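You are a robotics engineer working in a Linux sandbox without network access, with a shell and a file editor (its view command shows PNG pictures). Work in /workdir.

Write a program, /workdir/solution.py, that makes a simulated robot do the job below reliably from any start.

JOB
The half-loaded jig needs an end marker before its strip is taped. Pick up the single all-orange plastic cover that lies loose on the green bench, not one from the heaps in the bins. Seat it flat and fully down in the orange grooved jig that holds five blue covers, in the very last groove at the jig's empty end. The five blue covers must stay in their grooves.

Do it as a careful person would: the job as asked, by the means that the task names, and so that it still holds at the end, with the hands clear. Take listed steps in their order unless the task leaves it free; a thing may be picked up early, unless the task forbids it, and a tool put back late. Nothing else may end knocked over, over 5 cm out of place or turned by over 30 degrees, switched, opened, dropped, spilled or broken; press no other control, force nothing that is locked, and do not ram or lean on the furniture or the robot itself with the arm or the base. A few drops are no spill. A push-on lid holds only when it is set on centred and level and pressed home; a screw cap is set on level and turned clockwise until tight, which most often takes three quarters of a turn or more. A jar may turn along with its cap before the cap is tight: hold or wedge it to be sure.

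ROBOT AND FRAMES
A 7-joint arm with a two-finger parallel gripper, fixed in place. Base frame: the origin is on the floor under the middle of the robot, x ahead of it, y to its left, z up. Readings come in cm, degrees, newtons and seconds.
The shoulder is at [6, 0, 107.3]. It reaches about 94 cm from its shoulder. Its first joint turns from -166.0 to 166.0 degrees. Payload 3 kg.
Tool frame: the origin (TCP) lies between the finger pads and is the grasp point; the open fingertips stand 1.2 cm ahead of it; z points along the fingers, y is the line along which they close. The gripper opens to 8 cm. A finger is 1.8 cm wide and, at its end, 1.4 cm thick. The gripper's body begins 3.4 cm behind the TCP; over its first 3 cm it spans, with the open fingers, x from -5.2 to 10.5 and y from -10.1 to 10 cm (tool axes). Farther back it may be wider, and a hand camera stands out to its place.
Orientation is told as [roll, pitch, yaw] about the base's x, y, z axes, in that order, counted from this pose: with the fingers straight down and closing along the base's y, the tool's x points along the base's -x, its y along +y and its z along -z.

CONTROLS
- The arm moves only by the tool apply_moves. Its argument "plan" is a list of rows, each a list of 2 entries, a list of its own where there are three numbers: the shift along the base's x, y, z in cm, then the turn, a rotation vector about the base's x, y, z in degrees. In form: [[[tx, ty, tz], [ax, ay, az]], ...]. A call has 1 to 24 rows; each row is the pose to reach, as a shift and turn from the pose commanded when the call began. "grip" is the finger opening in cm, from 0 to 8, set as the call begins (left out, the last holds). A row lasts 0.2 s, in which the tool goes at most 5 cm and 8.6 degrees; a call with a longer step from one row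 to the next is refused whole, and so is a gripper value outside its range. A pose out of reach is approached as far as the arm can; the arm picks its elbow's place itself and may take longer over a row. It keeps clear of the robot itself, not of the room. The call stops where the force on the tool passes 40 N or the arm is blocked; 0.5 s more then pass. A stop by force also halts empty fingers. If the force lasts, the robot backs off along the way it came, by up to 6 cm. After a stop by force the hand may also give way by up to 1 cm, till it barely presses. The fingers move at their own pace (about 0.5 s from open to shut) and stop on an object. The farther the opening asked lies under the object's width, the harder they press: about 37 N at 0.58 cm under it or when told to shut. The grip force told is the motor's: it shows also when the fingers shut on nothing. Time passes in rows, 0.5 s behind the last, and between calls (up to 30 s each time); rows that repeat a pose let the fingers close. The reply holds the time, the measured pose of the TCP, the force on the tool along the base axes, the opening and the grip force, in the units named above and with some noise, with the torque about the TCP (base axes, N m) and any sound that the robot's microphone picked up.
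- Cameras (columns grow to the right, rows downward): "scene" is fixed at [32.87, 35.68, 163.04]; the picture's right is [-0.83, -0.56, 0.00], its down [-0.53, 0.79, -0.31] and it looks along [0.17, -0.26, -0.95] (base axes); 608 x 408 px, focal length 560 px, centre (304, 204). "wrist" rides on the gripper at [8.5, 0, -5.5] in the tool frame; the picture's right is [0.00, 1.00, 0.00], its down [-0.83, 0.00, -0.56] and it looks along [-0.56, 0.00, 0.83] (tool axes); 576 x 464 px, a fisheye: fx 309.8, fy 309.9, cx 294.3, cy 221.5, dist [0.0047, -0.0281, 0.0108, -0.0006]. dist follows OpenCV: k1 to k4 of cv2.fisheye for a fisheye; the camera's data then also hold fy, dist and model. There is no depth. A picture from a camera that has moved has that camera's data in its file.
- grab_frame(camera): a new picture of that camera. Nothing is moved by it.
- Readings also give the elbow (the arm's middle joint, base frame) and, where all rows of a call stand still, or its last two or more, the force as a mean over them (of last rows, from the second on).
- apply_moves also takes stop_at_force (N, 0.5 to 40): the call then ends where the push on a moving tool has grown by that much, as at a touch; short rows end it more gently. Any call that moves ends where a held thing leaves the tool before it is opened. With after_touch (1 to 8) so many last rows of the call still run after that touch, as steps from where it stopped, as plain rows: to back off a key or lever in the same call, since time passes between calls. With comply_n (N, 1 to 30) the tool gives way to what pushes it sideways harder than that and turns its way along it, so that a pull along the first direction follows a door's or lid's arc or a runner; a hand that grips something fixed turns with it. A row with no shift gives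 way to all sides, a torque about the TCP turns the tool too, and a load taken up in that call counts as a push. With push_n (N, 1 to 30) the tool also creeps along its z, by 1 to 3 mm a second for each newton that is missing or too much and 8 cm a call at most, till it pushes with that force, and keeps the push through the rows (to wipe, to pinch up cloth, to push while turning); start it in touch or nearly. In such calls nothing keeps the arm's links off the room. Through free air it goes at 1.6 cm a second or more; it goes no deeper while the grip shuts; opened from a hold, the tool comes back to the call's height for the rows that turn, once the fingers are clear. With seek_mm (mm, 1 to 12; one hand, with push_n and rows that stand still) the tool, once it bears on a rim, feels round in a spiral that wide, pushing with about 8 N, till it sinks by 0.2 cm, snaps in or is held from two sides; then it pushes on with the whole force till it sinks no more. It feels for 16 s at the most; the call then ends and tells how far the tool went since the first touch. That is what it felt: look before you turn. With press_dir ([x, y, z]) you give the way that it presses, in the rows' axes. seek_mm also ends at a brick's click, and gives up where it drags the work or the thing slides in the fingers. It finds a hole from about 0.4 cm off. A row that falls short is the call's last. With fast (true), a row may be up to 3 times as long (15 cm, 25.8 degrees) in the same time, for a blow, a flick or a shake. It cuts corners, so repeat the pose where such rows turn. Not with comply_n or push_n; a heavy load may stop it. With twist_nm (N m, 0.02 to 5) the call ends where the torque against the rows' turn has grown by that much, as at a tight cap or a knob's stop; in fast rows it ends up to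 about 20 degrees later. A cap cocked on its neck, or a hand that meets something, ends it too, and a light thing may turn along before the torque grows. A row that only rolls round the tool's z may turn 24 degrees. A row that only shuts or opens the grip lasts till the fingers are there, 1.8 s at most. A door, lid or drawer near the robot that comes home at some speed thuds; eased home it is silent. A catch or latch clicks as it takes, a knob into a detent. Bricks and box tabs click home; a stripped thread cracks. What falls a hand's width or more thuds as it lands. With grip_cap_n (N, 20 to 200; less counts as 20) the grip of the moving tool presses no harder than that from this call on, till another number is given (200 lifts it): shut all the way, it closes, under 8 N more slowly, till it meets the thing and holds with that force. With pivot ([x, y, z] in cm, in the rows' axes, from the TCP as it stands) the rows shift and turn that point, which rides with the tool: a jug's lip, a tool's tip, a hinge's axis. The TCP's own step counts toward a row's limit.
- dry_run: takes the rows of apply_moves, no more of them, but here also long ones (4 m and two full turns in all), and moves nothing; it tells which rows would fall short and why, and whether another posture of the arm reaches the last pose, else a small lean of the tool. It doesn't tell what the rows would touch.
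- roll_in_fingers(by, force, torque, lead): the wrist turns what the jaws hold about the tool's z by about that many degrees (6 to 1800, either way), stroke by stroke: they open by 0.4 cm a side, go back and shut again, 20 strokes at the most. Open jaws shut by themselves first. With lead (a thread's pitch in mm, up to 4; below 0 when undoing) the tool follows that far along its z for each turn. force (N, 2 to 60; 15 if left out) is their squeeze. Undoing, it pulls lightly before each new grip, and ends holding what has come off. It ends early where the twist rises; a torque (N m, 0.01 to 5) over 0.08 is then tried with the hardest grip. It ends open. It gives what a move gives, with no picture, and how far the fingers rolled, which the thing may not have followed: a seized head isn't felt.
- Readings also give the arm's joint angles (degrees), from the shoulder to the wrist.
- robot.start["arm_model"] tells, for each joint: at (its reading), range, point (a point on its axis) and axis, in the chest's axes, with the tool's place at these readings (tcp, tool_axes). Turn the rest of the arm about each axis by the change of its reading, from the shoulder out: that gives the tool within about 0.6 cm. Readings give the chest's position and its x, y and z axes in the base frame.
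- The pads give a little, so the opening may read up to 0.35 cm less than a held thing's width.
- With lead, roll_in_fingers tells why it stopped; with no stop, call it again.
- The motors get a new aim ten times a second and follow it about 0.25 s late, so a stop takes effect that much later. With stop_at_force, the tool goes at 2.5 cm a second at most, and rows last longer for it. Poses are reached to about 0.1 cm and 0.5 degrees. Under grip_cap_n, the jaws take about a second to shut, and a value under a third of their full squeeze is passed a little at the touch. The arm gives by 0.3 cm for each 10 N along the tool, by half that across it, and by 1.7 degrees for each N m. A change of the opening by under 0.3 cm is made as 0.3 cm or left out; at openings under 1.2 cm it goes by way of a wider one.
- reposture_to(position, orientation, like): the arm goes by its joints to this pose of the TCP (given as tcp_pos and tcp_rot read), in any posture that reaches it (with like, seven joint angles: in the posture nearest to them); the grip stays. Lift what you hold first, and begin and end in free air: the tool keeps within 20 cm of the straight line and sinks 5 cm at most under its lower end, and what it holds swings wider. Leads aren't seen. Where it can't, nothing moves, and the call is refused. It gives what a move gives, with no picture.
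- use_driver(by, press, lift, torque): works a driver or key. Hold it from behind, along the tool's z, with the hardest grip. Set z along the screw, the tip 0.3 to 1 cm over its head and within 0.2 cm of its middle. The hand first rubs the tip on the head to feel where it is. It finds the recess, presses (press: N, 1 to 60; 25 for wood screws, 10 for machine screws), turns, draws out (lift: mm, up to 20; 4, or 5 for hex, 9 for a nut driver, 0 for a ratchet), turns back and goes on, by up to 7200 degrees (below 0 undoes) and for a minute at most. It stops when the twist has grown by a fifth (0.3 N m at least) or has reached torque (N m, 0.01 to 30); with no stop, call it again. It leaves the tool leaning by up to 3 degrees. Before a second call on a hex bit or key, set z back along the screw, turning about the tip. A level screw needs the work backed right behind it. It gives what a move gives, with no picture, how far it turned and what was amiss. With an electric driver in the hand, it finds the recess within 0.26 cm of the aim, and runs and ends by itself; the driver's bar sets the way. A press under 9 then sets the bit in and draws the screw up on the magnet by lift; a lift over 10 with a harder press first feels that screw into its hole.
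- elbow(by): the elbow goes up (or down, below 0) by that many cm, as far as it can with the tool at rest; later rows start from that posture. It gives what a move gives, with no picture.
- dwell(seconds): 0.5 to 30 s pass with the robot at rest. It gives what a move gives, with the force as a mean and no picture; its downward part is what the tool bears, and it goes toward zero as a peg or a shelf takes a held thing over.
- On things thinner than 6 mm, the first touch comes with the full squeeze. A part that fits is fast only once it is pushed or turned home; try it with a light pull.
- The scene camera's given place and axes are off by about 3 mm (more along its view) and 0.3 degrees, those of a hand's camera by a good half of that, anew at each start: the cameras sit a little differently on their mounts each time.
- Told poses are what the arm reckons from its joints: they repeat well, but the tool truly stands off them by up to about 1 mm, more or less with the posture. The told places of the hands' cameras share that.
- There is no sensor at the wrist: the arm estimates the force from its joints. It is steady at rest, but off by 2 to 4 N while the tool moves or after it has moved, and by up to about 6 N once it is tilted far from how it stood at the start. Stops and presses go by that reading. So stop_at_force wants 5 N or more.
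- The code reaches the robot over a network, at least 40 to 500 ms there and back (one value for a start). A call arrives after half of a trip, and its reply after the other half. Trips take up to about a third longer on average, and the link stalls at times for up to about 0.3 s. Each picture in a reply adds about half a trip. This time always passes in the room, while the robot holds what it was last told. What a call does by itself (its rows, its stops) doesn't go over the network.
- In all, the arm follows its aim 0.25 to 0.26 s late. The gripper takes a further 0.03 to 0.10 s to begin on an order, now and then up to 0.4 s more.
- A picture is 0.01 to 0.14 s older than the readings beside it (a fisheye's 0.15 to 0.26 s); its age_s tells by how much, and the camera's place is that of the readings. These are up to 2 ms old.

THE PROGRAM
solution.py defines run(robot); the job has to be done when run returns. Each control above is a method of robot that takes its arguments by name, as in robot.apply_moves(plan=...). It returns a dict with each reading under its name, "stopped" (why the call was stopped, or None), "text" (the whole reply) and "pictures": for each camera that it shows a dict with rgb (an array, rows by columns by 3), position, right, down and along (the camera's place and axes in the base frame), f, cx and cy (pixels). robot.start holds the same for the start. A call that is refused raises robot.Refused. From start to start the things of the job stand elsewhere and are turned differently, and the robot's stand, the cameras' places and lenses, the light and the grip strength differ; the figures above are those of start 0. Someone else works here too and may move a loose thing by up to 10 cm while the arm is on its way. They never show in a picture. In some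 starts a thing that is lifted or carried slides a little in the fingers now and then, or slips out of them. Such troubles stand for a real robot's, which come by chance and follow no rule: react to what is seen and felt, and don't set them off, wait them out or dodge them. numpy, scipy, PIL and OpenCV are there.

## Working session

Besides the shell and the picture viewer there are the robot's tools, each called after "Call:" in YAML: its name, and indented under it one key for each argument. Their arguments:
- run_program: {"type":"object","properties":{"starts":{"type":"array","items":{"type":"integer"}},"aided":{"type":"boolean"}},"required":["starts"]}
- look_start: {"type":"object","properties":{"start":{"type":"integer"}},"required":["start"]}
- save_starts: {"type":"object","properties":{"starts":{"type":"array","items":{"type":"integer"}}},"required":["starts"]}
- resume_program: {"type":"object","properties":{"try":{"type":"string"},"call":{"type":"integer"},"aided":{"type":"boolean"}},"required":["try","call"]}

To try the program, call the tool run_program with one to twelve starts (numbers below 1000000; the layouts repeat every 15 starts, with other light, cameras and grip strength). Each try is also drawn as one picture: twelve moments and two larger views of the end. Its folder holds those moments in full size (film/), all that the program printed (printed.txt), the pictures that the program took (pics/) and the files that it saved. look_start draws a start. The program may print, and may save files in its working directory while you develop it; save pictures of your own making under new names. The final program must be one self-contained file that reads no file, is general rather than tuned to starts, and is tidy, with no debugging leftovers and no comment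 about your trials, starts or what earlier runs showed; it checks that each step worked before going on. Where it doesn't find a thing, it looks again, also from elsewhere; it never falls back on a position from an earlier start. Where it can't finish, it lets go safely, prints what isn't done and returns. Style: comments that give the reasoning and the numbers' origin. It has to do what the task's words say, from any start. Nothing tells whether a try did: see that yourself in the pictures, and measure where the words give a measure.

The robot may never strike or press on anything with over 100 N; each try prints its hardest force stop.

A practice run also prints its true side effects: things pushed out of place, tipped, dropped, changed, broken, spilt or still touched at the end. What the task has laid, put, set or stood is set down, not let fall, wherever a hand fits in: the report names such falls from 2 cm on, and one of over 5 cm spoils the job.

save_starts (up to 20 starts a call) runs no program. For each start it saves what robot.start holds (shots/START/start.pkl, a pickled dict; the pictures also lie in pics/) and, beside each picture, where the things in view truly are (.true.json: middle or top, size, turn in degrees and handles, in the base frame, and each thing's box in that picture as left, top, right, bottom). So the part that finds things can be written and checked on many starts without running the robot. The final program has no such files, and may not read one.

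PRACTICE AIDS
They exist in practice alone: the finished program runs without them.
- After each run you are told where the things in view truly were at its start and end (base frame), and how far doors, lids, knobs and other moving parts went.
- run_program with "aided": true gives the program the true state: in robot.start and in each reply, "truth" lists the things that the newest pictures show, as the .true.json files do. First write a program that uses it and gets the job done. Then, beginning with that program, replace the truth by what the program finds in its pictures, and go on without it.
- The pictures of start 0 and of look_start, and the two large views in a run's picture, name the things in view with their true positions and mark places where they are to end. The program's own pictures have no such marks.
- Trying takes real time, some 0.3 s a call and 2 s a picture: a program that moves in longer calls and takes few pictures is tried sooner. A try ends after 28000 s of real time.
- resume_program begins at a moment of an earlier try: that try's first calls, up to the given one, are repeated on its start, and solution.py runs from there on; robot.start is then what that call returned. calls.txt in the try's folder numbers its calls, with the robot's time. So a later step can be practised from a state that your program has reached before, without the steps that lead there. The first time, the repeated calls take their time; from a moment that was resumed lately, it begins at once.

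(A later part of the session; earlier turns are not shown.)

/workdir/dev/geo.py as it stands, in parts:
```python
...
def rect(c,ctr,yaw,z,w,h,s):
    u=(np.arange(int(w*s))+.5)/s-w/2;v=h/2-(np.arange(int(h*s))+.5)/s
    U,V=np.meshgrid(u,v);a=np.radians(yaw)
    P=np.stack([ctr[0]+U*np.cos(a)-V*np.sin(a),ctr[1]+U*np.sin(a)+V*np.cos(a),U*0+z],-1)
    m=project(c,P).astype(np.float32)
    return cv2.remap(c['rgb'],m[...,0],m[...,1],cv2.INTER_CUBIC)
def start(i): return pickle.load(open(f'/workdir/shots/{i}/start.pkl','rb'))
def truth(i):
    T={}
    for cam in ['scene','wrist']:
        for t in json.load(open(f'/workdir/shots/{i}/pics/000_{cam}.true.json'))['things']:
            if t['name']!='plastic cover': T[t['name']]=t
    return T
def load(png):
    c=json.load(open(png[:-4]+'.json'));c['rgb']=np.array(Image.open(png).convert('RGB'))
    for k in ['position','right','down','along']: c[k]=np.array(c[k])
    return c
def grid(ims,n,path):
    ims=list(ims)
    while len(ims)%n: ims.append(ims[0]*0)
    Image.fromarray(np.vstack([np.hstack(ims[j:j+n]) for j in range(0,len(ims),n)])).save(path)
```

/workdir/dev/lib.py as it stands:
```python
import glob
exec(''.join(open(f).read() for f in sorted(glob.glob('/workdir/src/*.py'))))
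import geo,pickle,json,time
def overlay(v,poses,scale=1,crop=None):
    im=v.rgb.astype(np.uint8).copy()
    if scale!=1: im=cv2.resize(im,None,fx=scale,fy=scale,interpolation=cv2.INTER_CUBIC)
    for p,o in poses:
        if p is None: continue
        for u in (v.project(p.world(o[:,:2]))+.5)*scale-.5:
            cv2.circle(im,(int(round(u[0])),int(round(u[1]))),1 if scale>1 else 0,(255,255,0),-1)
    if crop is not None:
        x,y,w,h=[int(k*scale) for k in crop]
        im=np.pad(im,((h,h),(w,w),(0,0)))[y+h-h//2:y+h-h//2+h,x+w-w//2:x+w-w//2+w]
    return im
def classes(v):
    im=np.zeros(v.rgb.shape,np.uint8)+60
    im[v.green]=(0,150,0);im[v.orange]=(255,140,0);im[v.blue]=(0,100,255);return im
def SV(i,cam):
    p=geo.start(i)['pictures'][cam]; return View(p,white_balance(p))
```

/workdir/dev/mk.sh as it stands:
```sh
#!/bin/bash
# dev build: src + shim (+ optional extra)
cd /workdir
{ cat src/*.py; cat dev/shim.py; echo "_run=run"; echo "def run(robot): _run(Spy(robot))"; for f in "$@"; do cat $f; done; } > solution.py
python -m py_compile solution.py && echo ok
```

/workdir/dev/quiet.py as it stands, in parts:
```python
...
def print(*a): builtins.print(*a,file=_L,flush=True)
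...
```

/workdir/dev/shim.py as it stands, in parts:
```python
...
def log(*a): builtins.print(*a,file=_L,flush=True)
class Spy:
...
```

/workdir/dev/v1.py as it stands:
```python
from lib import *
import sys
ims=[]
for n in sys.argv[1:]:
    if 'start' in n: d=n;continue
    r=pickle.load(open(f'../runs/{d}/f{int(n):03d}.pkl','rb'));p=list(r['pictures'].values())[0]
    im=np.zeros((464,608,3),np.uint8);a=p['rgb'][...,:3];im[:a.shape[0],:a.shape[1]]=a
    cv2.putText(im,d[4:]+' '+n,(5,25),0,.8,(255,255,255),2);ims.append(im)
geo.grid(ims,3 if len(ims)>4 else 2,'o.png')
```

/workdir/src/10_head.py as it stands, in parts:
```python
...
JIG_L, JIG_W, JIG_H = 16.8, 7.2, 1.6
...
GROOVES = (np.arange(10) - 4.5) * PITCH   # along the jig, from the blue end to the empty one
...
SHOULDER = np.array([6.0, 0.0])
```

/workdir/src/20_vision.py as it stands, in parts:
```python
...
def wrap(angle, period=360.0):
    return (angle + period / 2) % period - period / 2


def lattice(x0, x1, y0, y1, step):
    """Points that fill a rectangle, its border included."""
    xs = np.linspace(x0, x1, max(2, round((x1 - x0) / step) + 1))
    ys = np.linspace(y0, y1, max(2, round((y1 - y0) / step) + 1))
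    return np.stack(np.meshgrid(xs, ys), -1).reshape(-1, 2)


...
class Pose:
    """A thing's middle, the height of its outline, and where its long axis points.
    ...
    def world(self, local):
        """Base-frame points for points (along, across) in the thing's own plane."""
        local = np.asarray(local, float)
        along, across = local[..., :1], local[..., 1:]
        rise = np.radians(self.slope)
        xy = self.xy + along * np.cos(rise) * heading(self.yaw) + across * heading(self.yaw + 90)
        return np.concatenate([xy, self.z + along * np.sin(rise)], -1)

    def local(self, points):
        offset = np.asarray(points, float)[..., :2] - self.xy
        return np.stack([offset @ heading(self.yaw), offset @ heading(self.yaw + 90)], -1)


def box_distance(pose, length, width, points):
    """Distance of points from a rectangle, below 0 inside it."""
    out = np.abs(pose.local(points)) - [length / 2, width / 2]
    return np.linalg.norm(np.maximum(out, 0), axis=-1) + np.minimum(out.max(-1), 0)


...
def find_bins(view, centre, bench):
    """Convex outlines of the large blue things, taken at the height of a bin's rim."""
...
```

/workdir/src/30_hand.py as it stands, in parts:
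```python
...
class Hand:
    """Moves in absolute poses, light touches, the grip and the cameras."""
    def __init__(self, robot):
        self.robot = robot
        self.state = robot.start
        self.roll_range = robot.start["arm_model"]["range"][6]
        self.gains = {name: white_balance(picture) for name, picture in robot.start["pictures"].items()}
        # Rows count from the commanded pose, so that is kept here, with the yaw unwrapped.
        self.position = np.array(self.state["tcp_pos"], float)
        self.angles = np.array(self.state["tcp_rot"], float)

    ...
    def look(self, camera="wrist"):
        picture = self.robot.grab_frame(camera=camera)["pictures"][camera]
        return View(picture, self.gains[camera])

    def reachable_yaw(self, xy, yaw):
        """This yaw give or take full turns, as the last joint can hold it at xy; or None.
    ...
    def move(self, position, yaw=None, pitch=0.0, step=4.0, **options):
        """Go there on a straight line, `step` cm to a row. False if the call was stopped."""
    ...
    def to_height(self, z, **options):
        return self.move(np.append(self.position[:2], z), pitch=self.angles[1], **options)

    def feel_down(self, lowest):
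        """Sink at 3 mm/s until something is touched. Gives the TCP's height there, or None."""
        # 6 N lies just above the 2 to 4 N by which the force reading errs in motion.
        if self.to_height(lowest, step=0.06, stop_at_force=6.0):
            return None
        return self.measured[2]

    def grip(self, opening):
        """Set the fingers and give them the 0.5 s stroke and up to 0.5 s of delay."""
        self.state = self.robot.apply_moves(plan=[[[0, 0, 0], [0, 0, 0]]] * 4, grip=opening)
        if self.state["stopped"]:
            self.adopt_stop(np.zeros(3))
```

Call:
run_program:
  starts: [0]

```text
start 0: the program ran to its end; ended at 15 s after 10 calls; force stops 0; side effects: none; picture: runs/013_start0/film.png
truly, at the start (base frame, cm): filmless cover middle [64.4, 15.5, 76.2], turned 19.0 degrees; tenth groove of jig 2 top [47.5, 34.7, 77.3], turned 10.0 degrees; plastic cover middle [50.0, 21.6, 77.6], turned 10.0 degrees; plastic cover middle [49.8, 23.1, 77.6], turned 10.0 degrees; plastic cover middle [49.5, 24.5, 77.6], turned 10.0 degrees; plastic cover middle [49.0, 25.9, 77.6], turned 10.0 degrees; plastic cover middle [49.1, 27.5, 77.6], turned 10.0 degrees; grooved jig number 2 middle [48.7, 28.1, 76.8], turned 10.0 degrees; plastic cover middle [61.7, 38.1, 82.2], turned 142.0 degrees; plastic cover middle [64.0, 38.4, 84.2], turned -37.0 degrees; plastic cover middle [62.1, 39.0, 82.6], turned 92.0 degrees; plastic cover middle [64.5, 37.1, 81.9], turned -141.0 degrees; plastic cover middle [63.9, 39.3, 83.2], turned -111.0 degrees; plastic cover middle [66.1, 37.6, 82.9], turned -173.0 degrees; plastic cover middle [63.8, 40.0, 83.7], turned -140.0 degrees; plastic cover middle [65.8, 38.6, 82.5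], turned 156.0 degrees
truly, at the end (base frame, cm): tenth groove of jig 2 top [47.5, 34.7, 77.3], turned 10.0 degrees; plastic cover middle [64.0, 38.4, 84.2], turned -37.0 degrees; plastic cover middle [66.1, 37.6, 82.9], turned -173.0 degrees; plastic cover middle [64.5, 37.1, 81.9], turned -141.0 degrees; plastic cover middle [63.9, 39.3, 83.2], turned -111.0 degrees; plastic cover middle [50.0, 21.6, 77.6], turned 10.0 degrees; plastic cover middle [61.7, 38.1, 82.2], turned 142.0 degrees; plastic cover middle [63.8, 40.0, 83.7], turned -140.0 degrees; plastic cover middle [49.8, 23.1, 77.6], turned 10.0 degrees; plastic cover middle [62.1, 39.0, 82.6], turned 92.0 degrees; plastic cover middle [65.8, 38.6, 82.5], turned 156.0 degrees; plastic cover middle [65.4, 39.5, 83.1], turned -113.0 degrees; plastic cover middle [49.5, 24.5, 77.6], turned 10.0 degrees; plastic cover middle [49.0, 25.9, 77.6], turned 10.0 degrees; plastic cover middle [49.1, 27.5, 77.6], turned 10.0 degrees; plastic cover middle [63.3, 41.1, 82.4], turned 103.0 degrees
```

```bash
cd /workdir/dev; cat ../runs/013_start0/log.txt | cut -c1-200; python v1.py 013_start0 $(ls ../runs/013_start0/f[0-9]*.pkl | sed -E 's/.*f0*([0-9]+).pkl/\1/')
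```

```text
[ 42.04175284  21.98673392 112.        ]
  [1] t=2 [54.05, 18.0, 108.01] [0.0, 0.0, 0.1] F [0.2, 0.8, 0.7] w 7.6 0.0 {'grip': 7.6}  []
  [2] look scene 
  [3] t=7 [60.04, 17.92, 111.96] [-134.9, -90.0, 134.9] F [1.4, -4.7, 1.1] w 7.6 0.0 {'position': [np.float64(60.041752837326605), np.float64(17.98673392181589), 112], 'orientation': [0, -90, 0]}  []
  [4] t=8 [60.04, 17.94, 111.97] [167.3, -90.0, -167.3] F [1.5, -4.6, 1.3] w 7.6 0.1 {'seconds': 0.6}  []
  [5] look scene 
refused it found no way there; nothing moved
refused it found no way there; nothing moved
  [6] t=13 [60.02, 17.99, 112.01] [113.2, 90.0, -66.8] F [0.2, -5.4, 1.6] w 7.6 0.0 {'position': [np.float64(60.041752837326605), np.float64(17.98673392181589), 112], 'orientation': [0, 90, 180]}  []
  [7] t=14 [60.02, 17.99, 112.03] [110.5, 89.9, -69.4] F [0.2, -5.4, 1.7] w 7.6 0.1 {'seconds': 0.6}  []
  [8] look scene 
```

View /workdir/dev/o.png

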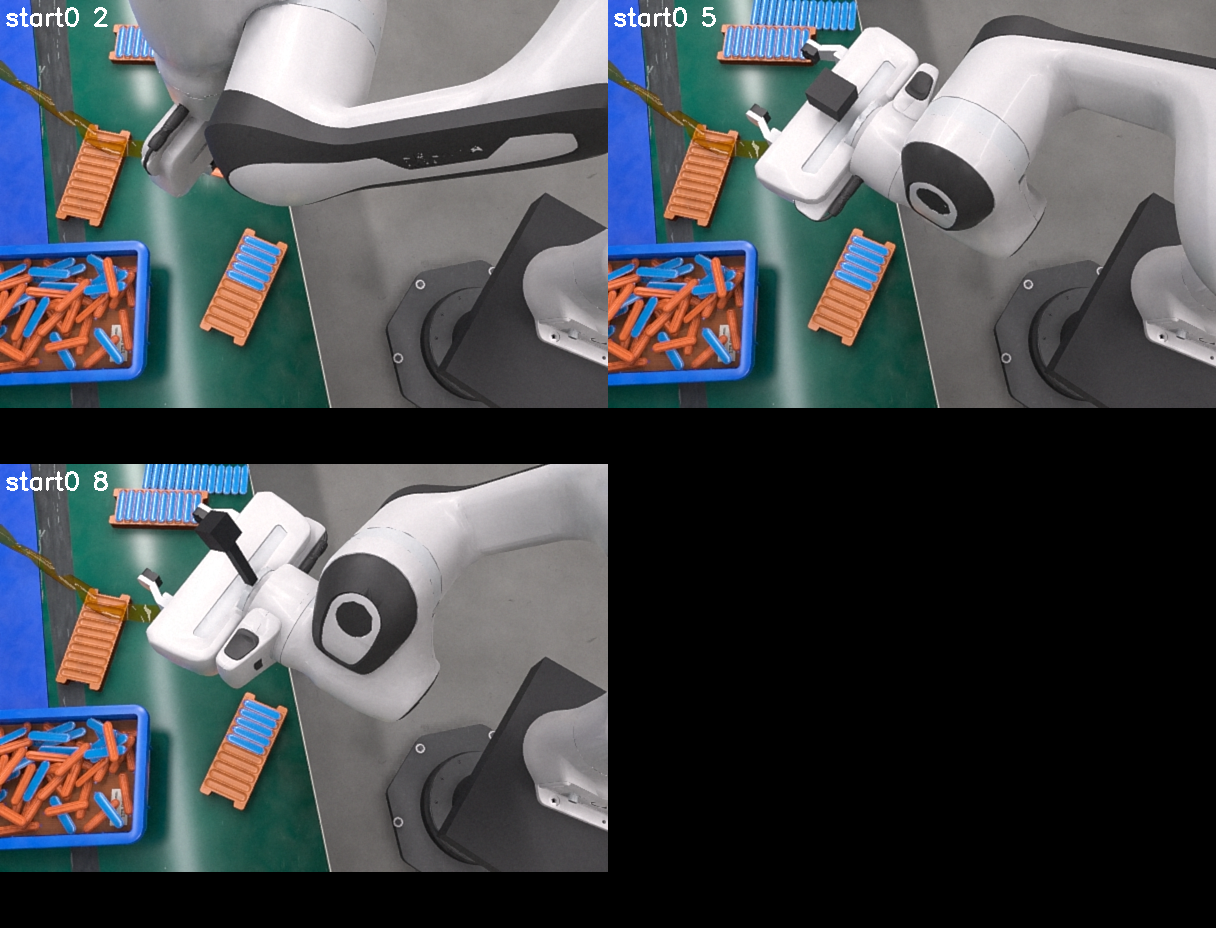

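```bash
cd /workdir/dev; cat > v3.py <<'EOF'
from lib import *
ims=[]
for n,z in [(5,112),(5,117.2),(8,112),(8,122.5)]:
    p=pickle.load(open(f'../runs/013_start0/f{n:03d}.pkl','rb'))['pictures']['scene']
    im=geo.rect(p,(54,17.95),0,z,24,24,20).copy()
    for k in range(-12,13,2):
        c=(255,0,0) if k==6 else (255,255,0)
        cv2.line(im,(240+20*k,0),(240+20*k,12 if k!=6 else 480),c,1);cv2.line(im,(0,240+20*k),(12 if k else 480,240+20*k),(255,255,0),1)
    cv2.putText(im,f'{n} z{z}',(20,40),0,.7,(255,0,255),2);ims.append(im)
geo.grid(ims,4,'o.png')
EOF
python v3.py
```

```text
(no output)
```

View /workdir/dev/o.png

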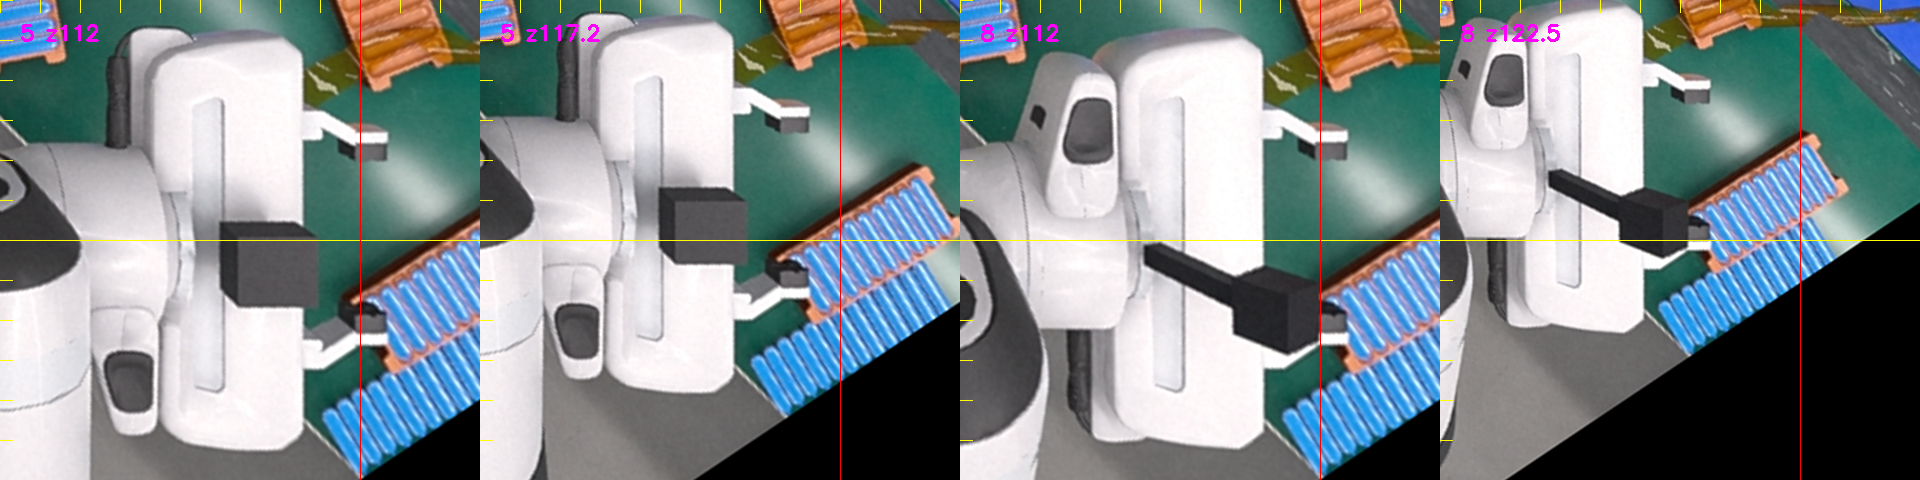

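```bash
cd /workdir/dev; cat > v4.py <<'EOF'
from lib import *
from scipy.optimize import minimize
# bench frame = layout 1 base frame
T=[geo.truth(i) for i in range(15)]
def frame(i):
    g=T[i]['tenth groove of jig 2'];return Pose(*g['top'],10.5 if g['yaw']<30 else 55.5)
F1=frame(1)
def to1(i,p): return F1.world(frame(i).local(p))[...,:2]
img=np.full((700,900,3),255,np.uint8)
P=lambda p:np.rint(np.stack([(np.asarray(p)[...,0]+5)*12,(100-np.asarray(p)[...,1])*12],-1)).astype(np.int32)
for i in range(60):
    sv=SV(i,'scene'); ctr=sv.position+sv.axes[2]*(76-sv.position[2])/sv.axes[2][2]
    b=find_bins(sv,ctr,76.)
    for h in b: cv2.polylines(img,[P(to1(i%15,h[:,0]))],True,(0,0,255),1)
for i in range(15):
    c=T[i]['filmless cover'];C=Pose(*c['centre'],c['yaw'])
    e=to1(i,C.world([[-3.1,0],[3.1,0]]));cv2.line(img,*map(tuple,P(e)),(255,100,0),6);cv2.putText(img,str(i),tuple(P(e[0])),0,.5,(0,0,0),1)
    print(i,round(np.linalg.norm(C.xy-SHOULDER),1),end='; ')
for c,y in [((24.6,64.3),145.5),((47.5,85.4),156)]:
    cv2.polylines(img,[P(Pose(*c,0,y).world(np.array([[-1,-1],[-1,1],[1,1],[1,-1]])*[8.4,3.6])[:,:2])],True,(200,100,0),2)
for x in range(0,70,10):
    for y in range(50,100,10): cv2.circle(img,tuple(P([x,y])),2,(0,0,0),-1)
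cv2.circle(img,tuple(P(SHOULDER)),80*12,(0,150,0),1)
geo.grid([img],1,'o.png')
m=geo.start(0)['arm_model']
def fk(q):
    Rm=np.eye(3);t=np.zeros(3)
    for k in range(7):
        r=Rotation.from_rotvec(np.array(m['axis'][k])*np.radians(q[k]-m['at'][k])).as_matrix();p=np.array(m['point'][k])
        t=t+Rm@(p-r@p);Rm=Rm@r
    return Rm@m['tcp']+t+[0,0,107.3],Rm@np.array(m['tool_axes'][2])
for z in [77.2,81.2,88.2,102]:
    r=minimize(lambda q:-fk([0,q[0],0,q[1],0,q[2],0])[0][0],[40,50,80],constraints=[dict(type='eq',fun=lambda q:[fk([0,q[0],0,q[1],0,q[2],0])[0][2]-z,50*fk([0,q[0],0,q[1],0,q[2],0])[1][0]])])
    print('\nreach',z,-r.fun-6,r.x,end='')
EOF
python v4.py
```

```text
0 60.4; 1 74.6; 2 66.4; 3 64.9; 4 64.2; 5 73.9; 6 72.2; 7 64.5; 8 67.0; 9 63.6; 10 69.5; 11 63.8; 12 65.3; 13 67.0; 14 66.5; 
reach 77.2 80.11662025502477 [82.87404265 26.7509328  70.37241949]
reach 81.2 80.53042625669974 [79.67100514 26.7506198  73.57582001]
reach 88.2 80.71556917090604 [74.09175876 26.75054945 79.15522385]
reach 102 79.06565163993156 [63.00587617 26.74935279 90.24247623]
```

View /workdir/dev/o.png

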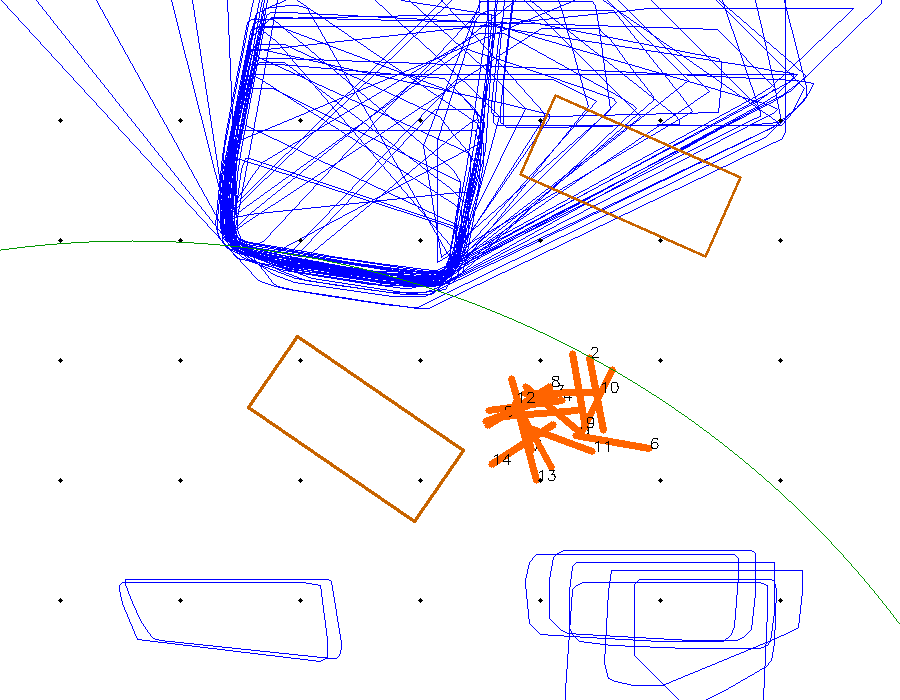

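```bash
cd /workdir; cat > dev/e4.py <<'EOF'
def run(robot):
    R=Spy(robot);H=Hand(R)
    rng=np.random.default_rng(int(robot.start['pictures']['wrist']['rgb'].sum())%100000)
    def cov(tag=None):
        H.look()
        if tag: log('PIC',R.n,tag)
        return R.truth['filmless']
    H.to_height(100)
    c=R.truth['filmless'];H.move([*c['centre'][:2],101],H.reachable_yaw(np.array(c['centre']),120) or 0);cov()
    g=R.truth['tenth'];gy=10.5 if g['yaw']<30 else 55.5
    def J():
        g=R.truth['grooved2'];return Pose(*g['centre'][:2],77.6,gy+90)
    def align(c,z):
        y=J().yaw+wrap(c['yaw']+90-J().yaw,180)
        y=H.reachable_yaw(np.array(c['centre']),y) or H.reachable_yaw(np.array(c['centre']),y+180)
        return H.move([*c['centre'][:2],z],y)
    def drag(c,p,to):
        H.to_height(max(H.position[2],82));H.grip(0);H.move([*p,82],J().yaw+rng.uniform(-15,15))
        H.to_height(c['foot_top_z'][1]+1.2+.6,stop_at_force=6);z=H.feel_down(77.3)
        if z is None: log('RES drag no touch');return
        H.to_height(z-.15);f=H.state['contact_force'];cov()
        ok=H.move([*(p+to),z-.15],step=.5,stop_at_force=15);H.to_height(82);d=cov()
        log('RES drag',ok,'z',z,f,'want',np.round(to,1),'got',np.round(np.array(d['centre'])-c['centre'],1),'dyaw',wrap(d['yaw']-c['yaw']),'tilt',c['tilt'],d['tilt'])
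    def pick():
        for _ in range(5):
            H.to_height(max(H.position[2],88.2));c=cov();align(c,88.2);H.grip(7.6);c=cov('hover');C=Pose(*c['centre'],c['yaw'])
            align(c,81.5);c2=cov('near')
            if np.linalg.norm(np.array(c2['centre'])-c['centre'])>.5: continue
            foot,top=c['foot_top_z'];j=J()
            room=box_distance(j,JIG_L,JIG_W,C.world(np.vstack([lattice(3.7,5.3,-.9,.9,.5),lattice(-5.3,-3.7,-.9,.9,.5)]))).min()
            if foot<76.2 and (top>76.9 or room<.3):
                pts=C.world([[-2.2,0],[0,0],[2.2,0]])[:,:2];d=box_distance(j,JIG_L,JIG_W,pts);p=pts[d.argmax()]
                n=np.array([box_distance(j,JIG_L,JIG_W,p+e)-d.max() for e in np.eye(2)*.01]);n/=np.linalg.norm(n)
                drag(c,p+n*max(0,1.9-d.max()),n*3);continue
            on=foot>76.9
            if on: H.grip(6.9)
            H.to_height(top+1.4,stop_at_force=6);cov('low');z=H.feel_down(78.7 if on else 76.8);cov('touch')
            H.grip(0);w=H.opening;H.to_height(81.2,step=1);d=cov('held')
            log('RES pick from',c['foot_top_z'],'t',c['tilt'],np.round(j.local(C.xy),1),round(wrap(c['yaw']-gy,180)),'z',z,'w',w,H.opening,'->',d['foot_top_z'],d['tilt'])
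            if H.opening>5.5 and H.opening<6.5: return True
        return False
    if not pick(): return
    for k in range(6):
        j=J();p=j.world([rng.uniform(1,9),rng.uniform(-4.5,1)])
        if k==0: p=j.world([GROOVES[-2],0])
        H.move([p[0],p[1],81.2 if k else 79.5],H.reachable_yaw(p,j.yaw+(rng.uniform(-35,35) if k else 0)),step=2);H.grip(8);cov('dropped')
        H.move([*j.world([4,0])[:2],88.2],j.yaw);cov('jighover');H.to_height(84);cov('jiglow');H.to_height(101);cov('over')
        if not pick(): log('RES GAVE UP');return
EOF
dev/mk.sh dev/e4.py
```

```text
ok
```

Call:
run_program:
  starts: [0,2,3,8,9,13]
  aided: true

```text
start 0: the program ran to its end; ended at 304 s after 241 calls; force stops 1, the hardest at 40 N; side effects: none; picture: runs/014_start0/film.png
truly, at the start (base frame, cm): filmless cover middle [64.4, 15.5, 76.2], turned 19.0 degrees; tenth groove of jig 2 top [47.5, 34.7, 77.3], turned 10.0 degrees; plastic cover middle [50.0, 21.6, 77.6], turned 10.0 degrees; plastic cover middle [49.8, 23.1, 77.6], turned 10.0 degrees; plastic cover middle [49.5, 24.5, 77.6], turned 10.0 degrees; plastic cover middle [49.0, 25.9, 77.6], turned 10.0 degrees; plastic cover middle [49.1, 27.5, 77.6], turned 10.0 degrees; grooved jig number 2 middle [48.7, 28.1, 76.8], turned 10.0 degrees; plastic cover middle [61.7, 38.1, 82.2], turned 142.0 degrees; plastic cover middle [64.0, 38.4, 84.2], turned -37.0 degrees; plastic cover middle [62.1, 39.0, 82.6], turned 92.0 degrees; plastic cover middle [64.5, 37.1, 81.9], turned -141.0 degrees; plastic cover middle [63.9, 39.3, 83.2], turned -111.0 degrees; plastic cover middle [66.1, 37.6, 82.9], turned -173.0 degrees; plastic cover middle [63.8, 40.0, 83.7], turned -140.0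 degrees; plastic cover middle [65.8, 38.6, 82.5], turned 156.0 degrees
truly, at the end (base frame, cm): filmless cover middle [48.2, 36.2, 77.5], turned -3.0 degrees; tenth groove of jig 2 top [47.5, 34.7, 77.3], turned 10.0 degrees; grooved jig number 2 middle [48.7, 28.1, 76.8], turned 10.0 degrees; plastic cover middle [49.2, 27.5, 77.6], turned 10.0 degrees; plastic cover middle [49.0, 25.9, 77.6], turned 11.0 degrees; plastic cover middle [49.5, 24.5, 77.6], turned 11.0 degrees; plastic cover middle [58.5, 45.0, 81.9], turned 134.0 degrees; plastic cover middle [49.8, 23.1, 77.6], turned 11.0 degrees; plastic cover middle [61.5, 39.8, 82.2], turned 138.0 degrees; plastic cover middle [50.0, 21.6, 77.6], turned 10.0 degrees; plastic cover middle [62.0, 40.8, 82.6], turned 88.0 degrees; plastic cover middle [59.1, 47.9, 82.4], turned -19.0 degrees; plastic cover middle [59.7, 49.2, 81.9], turned 74.0 degrees; plastic cover middle [63.3, 42.6, 82.4], turned 99.0 degrees; plastic cover middle [64.2, 38.7, 81.9], turned -145.0 degrees; plastic cover middle [63.8, 40.8, 83.2], turned -116.0 degrees

start 2: the program ran to its end; ended at 156 s after 135 calls; force stops 0; side effects: none; picture: runs/014_start2/film.png
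truly, at the start (base frame, cm): filmless cover middle [39.7, 57.2, 76.2], turned -79.0 degrees; tenth groove of jig 2 top [14.1, 58.1, 77.3], turned 55.0 degrees; plastic cover middle [20.3, 54.1, 77.6], turned 55.0 degrees; plastic cover middle [21.3, 53.0, 77.6], turned 55.0 degrees; batch ticket pad middle [-17.0, 56.0, 76.4], turned -3.0 degrees; grooved jig number 2 middle [19.6, 54.3, 76.8], turned 55.0 degrees; plastic cover middle [22.7, 52.3, 77.6], turned 55.0 degrees; plastic cover middle [23.9, 51.5, 77.6], turned 55.0 degrees; plastic cover middle [25.1, 50.7, 77.6], turned 55.0 degrees; plastic cover middle [15.8, 71.6, 81.9], turned -176.0 degrees; plastic cover middle [13.9, 74.0, 82.4], turned 31.0 degrees; plastic cover middle [21.7, 70.6, 82.2], turned -173.0 degrees; batch ticket pad middle [-16.0, 68.0, 76.4], turned 4.0 degrees; plastic cover middle [13.4, 75.3, 81.9], turned 124.0 degrees; plastic cover middle [21.3, 71.5, 82.6], turned 137.0 degrees; plastic cover middle [23.1, 72.4, 84.2], turned 8.0 degrees
truly, at the end (base frame, cm): filmless cover middle [20.5, 59.1, 77.4], turned -94.0 degrees; tenth groove of jig 2 top [14.1, 58.1, 77.3], turned 55.0 degrees; plastic cover middle [19.8, 72.1, 82.5], turned 133.0 degrees; plastic cover middle [21.8, 72.9, 84.2], turned 5.0 degrees; plastic cover middle [21.0, 73.4, 83.2], turned -71.0 degrees; plastic cover middle [23.9, 73.5, 82.9], turned -132.0 degrees; plastic cover middle [23.0, 74.1, 82.5], turned -163.0 degrees; plastic cover middle [20.5, 73.9, 83.7], turned -99.0 degrees; plastic cover middle [20.3, 54.1, 77.6], turned 55.0 degrees; plastic cover middle [22.0, 74.5, 83.0], turned -71.0 degrees; plastic cover middle [19.4, 74.3, 82.4], turned 145.0 degrees; grooved jig number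 2 middle [19.6, 54.4, 76.8], turned 55.0 degrees; plastic cover middle [21.3, 53.0, 77.6], turned 55.0 degrees; plastic cover middle [14.3, 72.5, 81.9], turned 180.0 degrees; plastic cover middle [22.7, 52.3, 77.6], turned 55.0 degrees; plastic cover middle [21.1, 76.3, 81.9], turned 37.0 degrees

start 3: the program ran to its end; ended at 136 s after 144 calls; force stops 0; side effects: none; picture: runs/014_start3/film.png
truly, at the start (base frame, cm): filmless cover middle [28.3, 61.0, 76.2], turned -160.0 degrees; tenth groove of jig 2 top [9.1, 63.1, 77.3], turned 55.0 degrees; plastic cover middle [20.1, 55.7, 77.6], turned 55.0 degrees; plastic cover middle [18.9, 56.5, 77.6], turned 55.0 degrees; plastic cover middle [17.7, 57.3, 77.6], turned 55.0 degrees; plastic cover middle [16.3, 58.0, 77.6], turned 55.0 degrees; plastic cover middle [15.3, 59.1, 77.6], turned 55.0 degrees; grooved jig number 2 middle [14.6, 59.3, 76.8], turned 55.0 degrees; plastic cover middle [16.7, 75.6, 82.2], turned -173.0 degrees; plastic cover middle [18.1, 77.4, 84.2], turned 8.0 degrees; plastic cover middle [16.3, 76.5, 82.6], turned 137.0 degrees; plastic cover middle [10.8, 76.6, 81.9], turned -176.0 degrees; plastic cover middle [17.4, 77.9, 83.2], turned -66.0 degrees; plastic cover middle [16.8, 78.4, 83.7], turned -95.0 degrees; plastic cover middle [19.3, 76.9, 81.9], turned -96.0 degrees; plastic cover middle [20.2, 78.3, 82.9], turned -128.0 degrees
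truly, at the end (base frame, cm): filmless cover middle [11.0, 69.7, 76.2], turned -176.0 degrees; tenth groove of jig 2 top [9.1, 63.1, 77.3], turned 55.0 degrees; plastic cover middle [10.8, 76.6, 81.9], turned -176.0 degrees; plastic cover middle [16.7, 75.6, 82.2], turned -173.0 degrees; plastic cover middle [16.3, 76.6, 82.6], turned 137.0 degrees; plastic cover middle [8.9, 79.0, 82.4], turned 31.0 degrees; plastic cover middle [15.7, 78.8, 82.4], turned 148.0 degrees; plastic cover middle [17.4, 78.0, 83.2], turned -67.0 degrees; plastic cover middle [16.9, 78.6, 83.7], turned -96.0 degrees; plastic cover middle [8.4, 80.3, 81.9], turned 124.0 degrees; plastic cover middle [19.4, 76.9, 81.9], turned -96.0 degrees; plastic cover middle [18.2, 77.6, 84.2], turned 8.0 degrees; grooved jig number 2 middle [14.5, 59.4, 76.8], turned 55.0 degrees; plastic cover middle [14.8, 80.8, 82.7], turned -60.0 degrees; plastic cover middle [15.3, 59.1, 77.6], turned 55.0 degrees; plastic cover middle [18.3, 79.3, 83.0], turned -67.0 degrees

start 8: the program ran to its end; ended at 167 s after 142 calls; force stops 0; side effects: none; picture: runs/014_start8/film.png
truly, at the start (base frame, cm): filmless cover middle [33.2, 61.2, 76.2], turned -148.0 degrees; tenth groove of jig 2 top [14.1, 63.1, 77.3], turned 55.0 degrees; plastic cover middle [25.1, 55.7, 77.6], turned 55.0 degrees; plastic cover middle [23.9, 56.5, 77.6], turned 55.0 degrees; plastic cover middle [22.7, 57.3, 77.6], turned 55.0 degrees; plastic cover middle [21.3, 58.0, 77.6], turned 55.0 degrees; plastic cover middle [20.3, 59.1, 77.6], turned 55.0 degrees; grooved jig number 2 middle [19.6, 59.3, 76.8], turned 55.0 degrees; plastic cover middle [63.4, 60.6, 77.6], turned -13.0 degrees;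 plastic cover middle [68.6, 51.3, 76.2], turned -14.0 degrees; plastic cover middle [63.8, 62.1, 77.6], turned -13.0 degrees; plastic cover middle [68.9, 52.8, 76.2], turned -15.0 degrees; plastic cover middle [69.2, 54.2, 76.2], turned -15.0 degrees; plastic cover middle [64.4, 63.5, 77.6], turned -13.0 degrees; plastic cover middle [69.6, 55.7, 76.2], turned -15.0 degrees; plastic cover middle [64.6, 64.9, 77.6], turned -13.0 degrees
truly, at the end (base frame, cm): filmless cover middle [21.9, 64.3, 76.2], turned -62.0 degrees; tenth groove of jig 2 top [14.1, 63.1, 77.3], turned 56.0 degrees; plastic cover middle [20.3, 59.1, 77.6], turned 55.0 degrees; plastic cover middle [21.3, 76.5, 82.6], turned 137.0 degrees; grooved jig number 2 middle [19.6, 59.4, 76.8], turned 56.0 degrees; plastic cover middle [21.3, 58.0, 77.6], turned 55.0 degrees; plastic cover middle [22.7, 57.3, 77.6], turned 55.0 degrees; plastic cover middle [23.2, 77.5, 84.2], turned 8.0 degrees; plastic cover middle [22.4, 78.0, 83.2], turned -67.0 degrees; plastic cover middle [15.8, 76.6, 81.9], turned -176.0 degrees; plastic cover middle [23.9, 56.5, 77.6], turned 55.0 degrees; plastic cover middle [20.7, 78.8, 82.4], turned 148.0 degrees; plastic cover middle [25.2, 78.3, 82.9], turned -129.0 degrees; plastic cover middle [24.3, 78.8, 82.5], turned -159.0 degrees; plastic cover middle [23.3, 79.3, 83.0], turned -67.0 degrees; plastic cover middle [25.1, 55.7, 77.6], turned 56.0 degrees

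start 9: the program ran to its end; ended at 179 s after 135 calls; force stops 0; side effects: none; picture: runs/014_start9/film.png
truly, at the start (base frame, cm): filmless cover middle [33.2, 57.5, 76.2], turned 100.0 degrees; tenth groove of jig 2 top [9.1, 58.1, 77.3], turned 55.0 degrees; plastic cover middle [15.3, 54.1, 77.6], turned 55.0 degrees; plastic cover middle [16.3, 53.0, 77.6], turned 55.0 degrees; grooved jig number 2 middle [14.6, 54.3, 76.8], turned 55.0 degrees; plastic cover middle [17.7, 52.3, 77.6], turned 55.0 degrees; plastic cover middle [18.9, 51.5, 77.6], turned 55.0 degrees; plastic cover middle [10.8, 71.6, 81.9], turned -176.0 degrees; plastic cover middle [20.1, 50.7, 77.6], turned 55.0 degrees; plastic cover middle [16.7, 70.6, 82.2], turned -173.0 degrees; plastic cover middle [16.3, 71.5, 82.6], turned 137.0 degrees; plastic cover middle [18.1, 72.4, 84.2], turned 8.0 degrees; plastic cover middle [8.9, 74.0, 82.4], turned 31.0 degrees; plastic cover middle [16.8, 73.4, 83.7], turned -95.0 degrees; plastic cover middle [17.4, 72.9, 83.2], turned -66.0 degrees; plastic cover middle [15.7, 73.8, 82.4], turned 148.0 degrees
truly, at the end (base frame, cm): filmless cover middle [7.4, 59.3, 77.2], turned 86.0 degrees; tenth groove of jig 2 top [9.1, 58.1, 77.3], turned 55.0 degrees; plastic cover middle [8.3, 73.0, 81.9], turned 177.0 degrees; plastic cover middle [14.1, 71.2, 82.2], turned -180.0 degrees; plastic cover middle [13.7, 72.3, 82.5], turned 130.0 degrees; grooved jig number 2 middle [14.6, 54.4, 76.8], turned 55.0 degrees; plastic cover middle [6.7, 75.5, 82.4], turned 24.0 degrees; plastic cover middle [15.3, 54.1, 77.6], turned 55.0 degrees; plastic cover middle [13.5, 74.5, 82.4], turned 142.0 degrees; plastic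 cover middle [15.1, 73.5, 83.2], turned -73.0 degrees; plastic cover middle [15.8, 73.0, 84.2], turned 2.0 degrees; plastic cover middle [16.9, 72.2, 81.9], turned -103.0 degrees; plastic cover middle [6.4, 76.9, 81.9], turned 117.0 degrees; plastic cover middle [14.6, 74.1, 83.7], turned -102.0 degrees; plastic cover middle [16.3, 53.0, 77.6], turned 55.0 degrees; plastic cover middle [12.8, 76.6, 82.6], turned -66.0 degrees

start 13: the program ran to its end; ended at 194 s after 159 calls; force stops 0; side effects: jig cover tipped; jig cover was pushed out of place; picture: runs/014_start13/film.png
truly, at the start (base frame, cm): filmless cover middle [28.9, 63.0, 76.2], turned 105.0 degrees; tenth groove of jig 2 top [9.1, 68.1, 77.3], turned 55.0 degrees; plastic cover middle [16.3, 63.0, 77.6], turned 55.0 degrees; plastic cover middle [17.7, 62.3, 77.6], turned 55.0 degrees; plastic cover middle [18.9, 61.5, 77.6], turned 55.0 degrees; plastic cover middle [20.1, 60.7, 77.6], turned 55.0 degrees; plastic cover middle [15.3, 64.1, 77.6], turned 55.0 degrees; grooved jig number 2 middle [14.6, 64.3, 76.8], turned 55.0 degrees; plastic cover middle [16.7, 80.6, 82.2], turned -173.0 degrees; plastic cover middle [16.3, 81.5, 82.6], turned 137.0 degrees; plastic cover middle [18.1, 82.4, 84.2], turned 8.0 degrees; plastic cover middle [17.4, 82.9, 83.2], turned -66.0 degrees; plastic cover middle [16.8, 83.4, 83.7], turned -95.0 degrees; plastic cover middle [19.3, 81.9, 81.9], turned -96.0 degrees; plastic cover middle [8.9, 84.0, 82.4], turned 31.0 degrees; plastic cover middle [15.7, 83.8, 82.4], turned 148.0 degrees
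truly, at the end (base frame, cm): filmless cover middle [14.1, 71.1, 76.2], turned 130.0 degrees; tenth groove of jig 2 top [9.1, 68.1, 77.3], turned 55.0 degrees; plastic cover middle [14.3, 64.7, 77.8], turned 55.0 degrees; plastic cover middle [17.4, 83.1, 83.2], turned -67.0 degrees; plastic cover middle [15.7, 83.8, 82.4], turned 149.0 degrees; plastic cover middle [16.8, 83.7, 83.7], turned -96.0 degrees; grooved jig number 2 middle [14.5, 64.4, 76.8], turned 55.0 degrees; plastic cover middle [8.9, 84.0, 82.4], turned 31.0 degrees; plastic cover middle [19.1, 83.6, 83.9], turned -5.0 degrees; plastic cover middle [18.4, 84.2, 83.0], turned -66.0 degrees; plastic cover middle [19.3, 83.8, 82.5], turned -159.0 degrees; plastic cover middle [20.2, 83.3, 82.9], turned -128.0 degrees; plastic cover middle [16.3, 63.0, 77.6], turned 56.0 degrees; plastic cover middle [14.7, 85.8, 82.6], turned -60.0 degrees; plastic cover middle [17.7, 62.3, 77.6], turned 56.0 degrees; plastic cover middle [11.4, 87.5, 81.9], turned -20.0 degrees
```

```bash
cd /workdir; grep RES runs/014_*/log.txt | sed 's/runs.014_start//; s/log.txt.RES//'
```

```text
0/ pick from [76.0, 76.5] t 0 [-15.3 -13.1] 8 z 77.29 w 6.04 6.04 -> [79.9, 80.6] 2
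0/ pick from [77.3, 77.8] t 0 [ 5.2 -0. ] 0 z 78.87 w 0.0 0.0 -> [77.3, 77.8] 0
0/ pick from [77.3, 77.8] t 0 [5.3 0.3] 0 z 78.83 w 6.04 6.04 -> [79.7, 80.2] 0
0/ pick from [77.6, 78.1] t 0 [ 2.8 -2.5] -2 z None w 6.04 6.04 -> [79.9, 80.5] 0
0/ pick from [77.6, 78.1] t 0 [ 1.2 -3.3] -26 z None w 6.04 6.04 -> [80.0, 80.5] 0
0/ pick from [77.6, 78.1] t 0 [ 2.4 -2.5] -18 z None w 6.04 6.04 -> [80.0, 80.5] 0
0/ pick from [77.6, 78.1] t 0 [ 1.5 -2.4] 22 z 79.05 w 6.04 6.04 -> [79.7, 80.3] 1
0/ drag True z 78.5 [-2.3, 0.0, -1.1] want [-0.5  2.9] got [0. 0. 0.] dyaw 0.0 tilt 37 37
0/ drag no touch
0/ drag no touch
0/ drag False z 77.25 [-3.3, -0.9, 4.6] want [-0.5  2.9] got [0. 0. 0.] dyaw 0.0 tilt 37 37
0/ drag no touch
0/ GAVE UP
13/ pick from [76.0, 76.5] t 0 [-12.5  -7. ] 50 z 77.23 w 6.02 6.02 -> [80.1, 81.0] 4
13/ pick from [77.6, 78.1] t 0 [4.4 0.6] -88 z 79.0 w 6.05 6.05 -> [79.7, 80.3] 0
13/ pick from [77.6, 78.1] t 0 [ 2.3 -3.2] -18 z None w 6.05 6.05 -> [80.0, 80.5] 0
13/ drag False z 80.74 [-0.2, 0.0, 4.8] want [1.7 2.5] got [0. 0. 0.] dyaw 0.0 tilt 0 0
13/ drag False z 80.76 [-1.1, -0.7, 3.4] want [1.7 2.5] got [0. 0. 0.] dyaw 0.0 tilt 0 0
13/ drag False z 80.77 [-1.6, -3.5, 4.7] want [1.7 2.5] got [0. 0. 0.] dyaw 0.0 tilt 0 0
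13/ drag False z 80.79 [-0.2, -1.6, 4.4] want [1.7 2.5] got [0. 0. 0.] dyaw 0.0 tilt 0 0
13/ drag False z 80.81 [-1.1, -2.6, 2.6] want [1.7 2.5] got [0. 0. 0.] dyaw 0.0 tilt 0 0
13/ GAVE UP
2/ pick from [76.0, 76.5] t 0 [-14.9 -13.8] 46 z 77.24 w 6.04 6.04 -> [80.0, 80.7] 1
2/ pick from [77.3, 77.8] t 0 [5.2 0. ] 0 z None w 6.04 6.04 -> [79.7, 80.2] 0
2/ drag False z 80.71 [0.3, 0.2, 4.0] want [1.7 2.5] got [0. 0. 0.] dyaw 0.0 tilt 27 27
2/ drag False z 80.82 [0.0, 1.5, 4.8] want [1.7 2.5] got [0. 0. 0.] dyaw 0.0 tilt 27 27
2/ drag False z 80.8 [-1.3, 0.2, 3.3] want [1.7 2.5] got [0. 0. 0.] dyaw 0.0 tilt 27 27
2/ drag False z 80.84 [0.3, 1.0, 3.8] want [1.7 2.5] got [0. 0. 0.] dyaw 0.0 tilt 27 27
2/ drag True z 80.83 [1.0, -1.0, 3.6] want [1.7 2.5] got [0. 0. 0.] dyaw 0.0 tilt 27 27
2/ GAVE UP
3/ pick from [76.0, 76.5] t 0 [-10.3  -9.2] -36 z 77.22 w 6.05 6.05 -> [80.1, 80.8] 2
3/ pick from [77.3, 77.8] t 0 [ 5.3 -0.1] 0 z None w 6.05 6.05 -> [79.7, 80.2] 0
3/ pick from [77.3, 78.3] t 11 [ 2.6 -0.3] -12 z None w 6.05 6.05 -> [79.8, 80.7] 7
3/ pick from [76.0, 76.5] t 180 [ 8.7 -6.5] -52 z 80.5 w 0.0 0.0 -> [76.0, 76.5] 180
3/ pick from [76.0, 76.5] t 180 [ 8.7 -6.5] -52 z 80.63 w 0.0 0.0 -> [76.0, 76.5] 180
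3/ pick from [76.0, 76.5] t 180 [ 8.7 -6.5] -52 z 80.66 w 0.0 0.0 -> [76.0, 76.5] 180
3/ pick from [76.0, 76.5] t 180 [ 8.7 -6.5] -52 z 80.61 w 0.0 0.0 -> [76.0, 76.5] 180
3/ pick from [76.0, 76.5] t 180 [ 8.7 -6.5] -52 z 80.65 w 0.0 0.0 -> [76.0, 76.5] 180
3/ GAVE UP
8/ pick from [76.0, 76.5] t 0 [-13.8  -2.1] -26 z 77.23 w 6.09 6.09 -> [80.0, 80.7] 2
8/ pick from [77.3, 77.8] t 0 [5.2 0. ] 0 z None w 6.09 6.09 -> [79.7, 80.2] 0
8/ drag False z 80.7 [-0.7, -0.2, 5.4] want [1.7 2.5] got [0. 0. 0.] dyaw 0.0 tilt 0 0
8/ drag False z 80.81 [0.4, 0.4, 3.0] want [1.7 2.5] got [0. 0. 0.] dyaw 0.0 tilt 0 0
8/ drag False z 80.76 [0.0, 1.4, 3.4] want [1.7 2.5] got [0. 0. 0.] dyaw 0.0 tilt 0 0
8/ drag False z 80.8 [-0.9, 0.0, 3.2] want [1.7 2.5] got [0. 0. 0.] dyaw 0.0 tilt 0 0
8/ drag False z 80.8 [0.5, 0.7, 4.7] want [1.7 2.5] got [0. 0. 0.] dyaw 0.0 tilt 0 0
8/ GAVE UP
9/ pick from [76.0, 76.5] t 0 [-13.5 -13.2] 44 z 77.23 w 6.04 6.04 -> [79.9, 80.5] 0
9/ pick from [77.3, 77.8] t 0 [ 5.2 -0. ] 0 z None w 6.04 6.04 -> [79.7, 80.2] 0
9/ drag False z 80.69 [2.6, 0.1, 2.8] want [-2.5  1.7] got [0. 0. 0.] dyaw 0.0 tilt 26 26
9/ drag False z 80.8 [3.5, 2.0, 2.5] want [-2.5  1.7] got [0. 0. 0.] dyaw 0.0 tilt 26 26
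9/ drag False z 80.84 [3.0, -0.3, 2.1] want [-2.5  1.7] got [0. 0. 0.] dyaw 0.0 tilt 26 26
9/ drag False z 80.69 [2.6, -0.3, 3.8] want [-2.5  1.7] got [0. 0. 0.] dyaw 0.0 tilt 26 26
9/ drag False z 80.77 [1.1, -1.3, 1.8] want [-2.5  1.7] got [0. 0. 0.] dyaw 0.0 tilt 26 26
9/ GAVE UP
```

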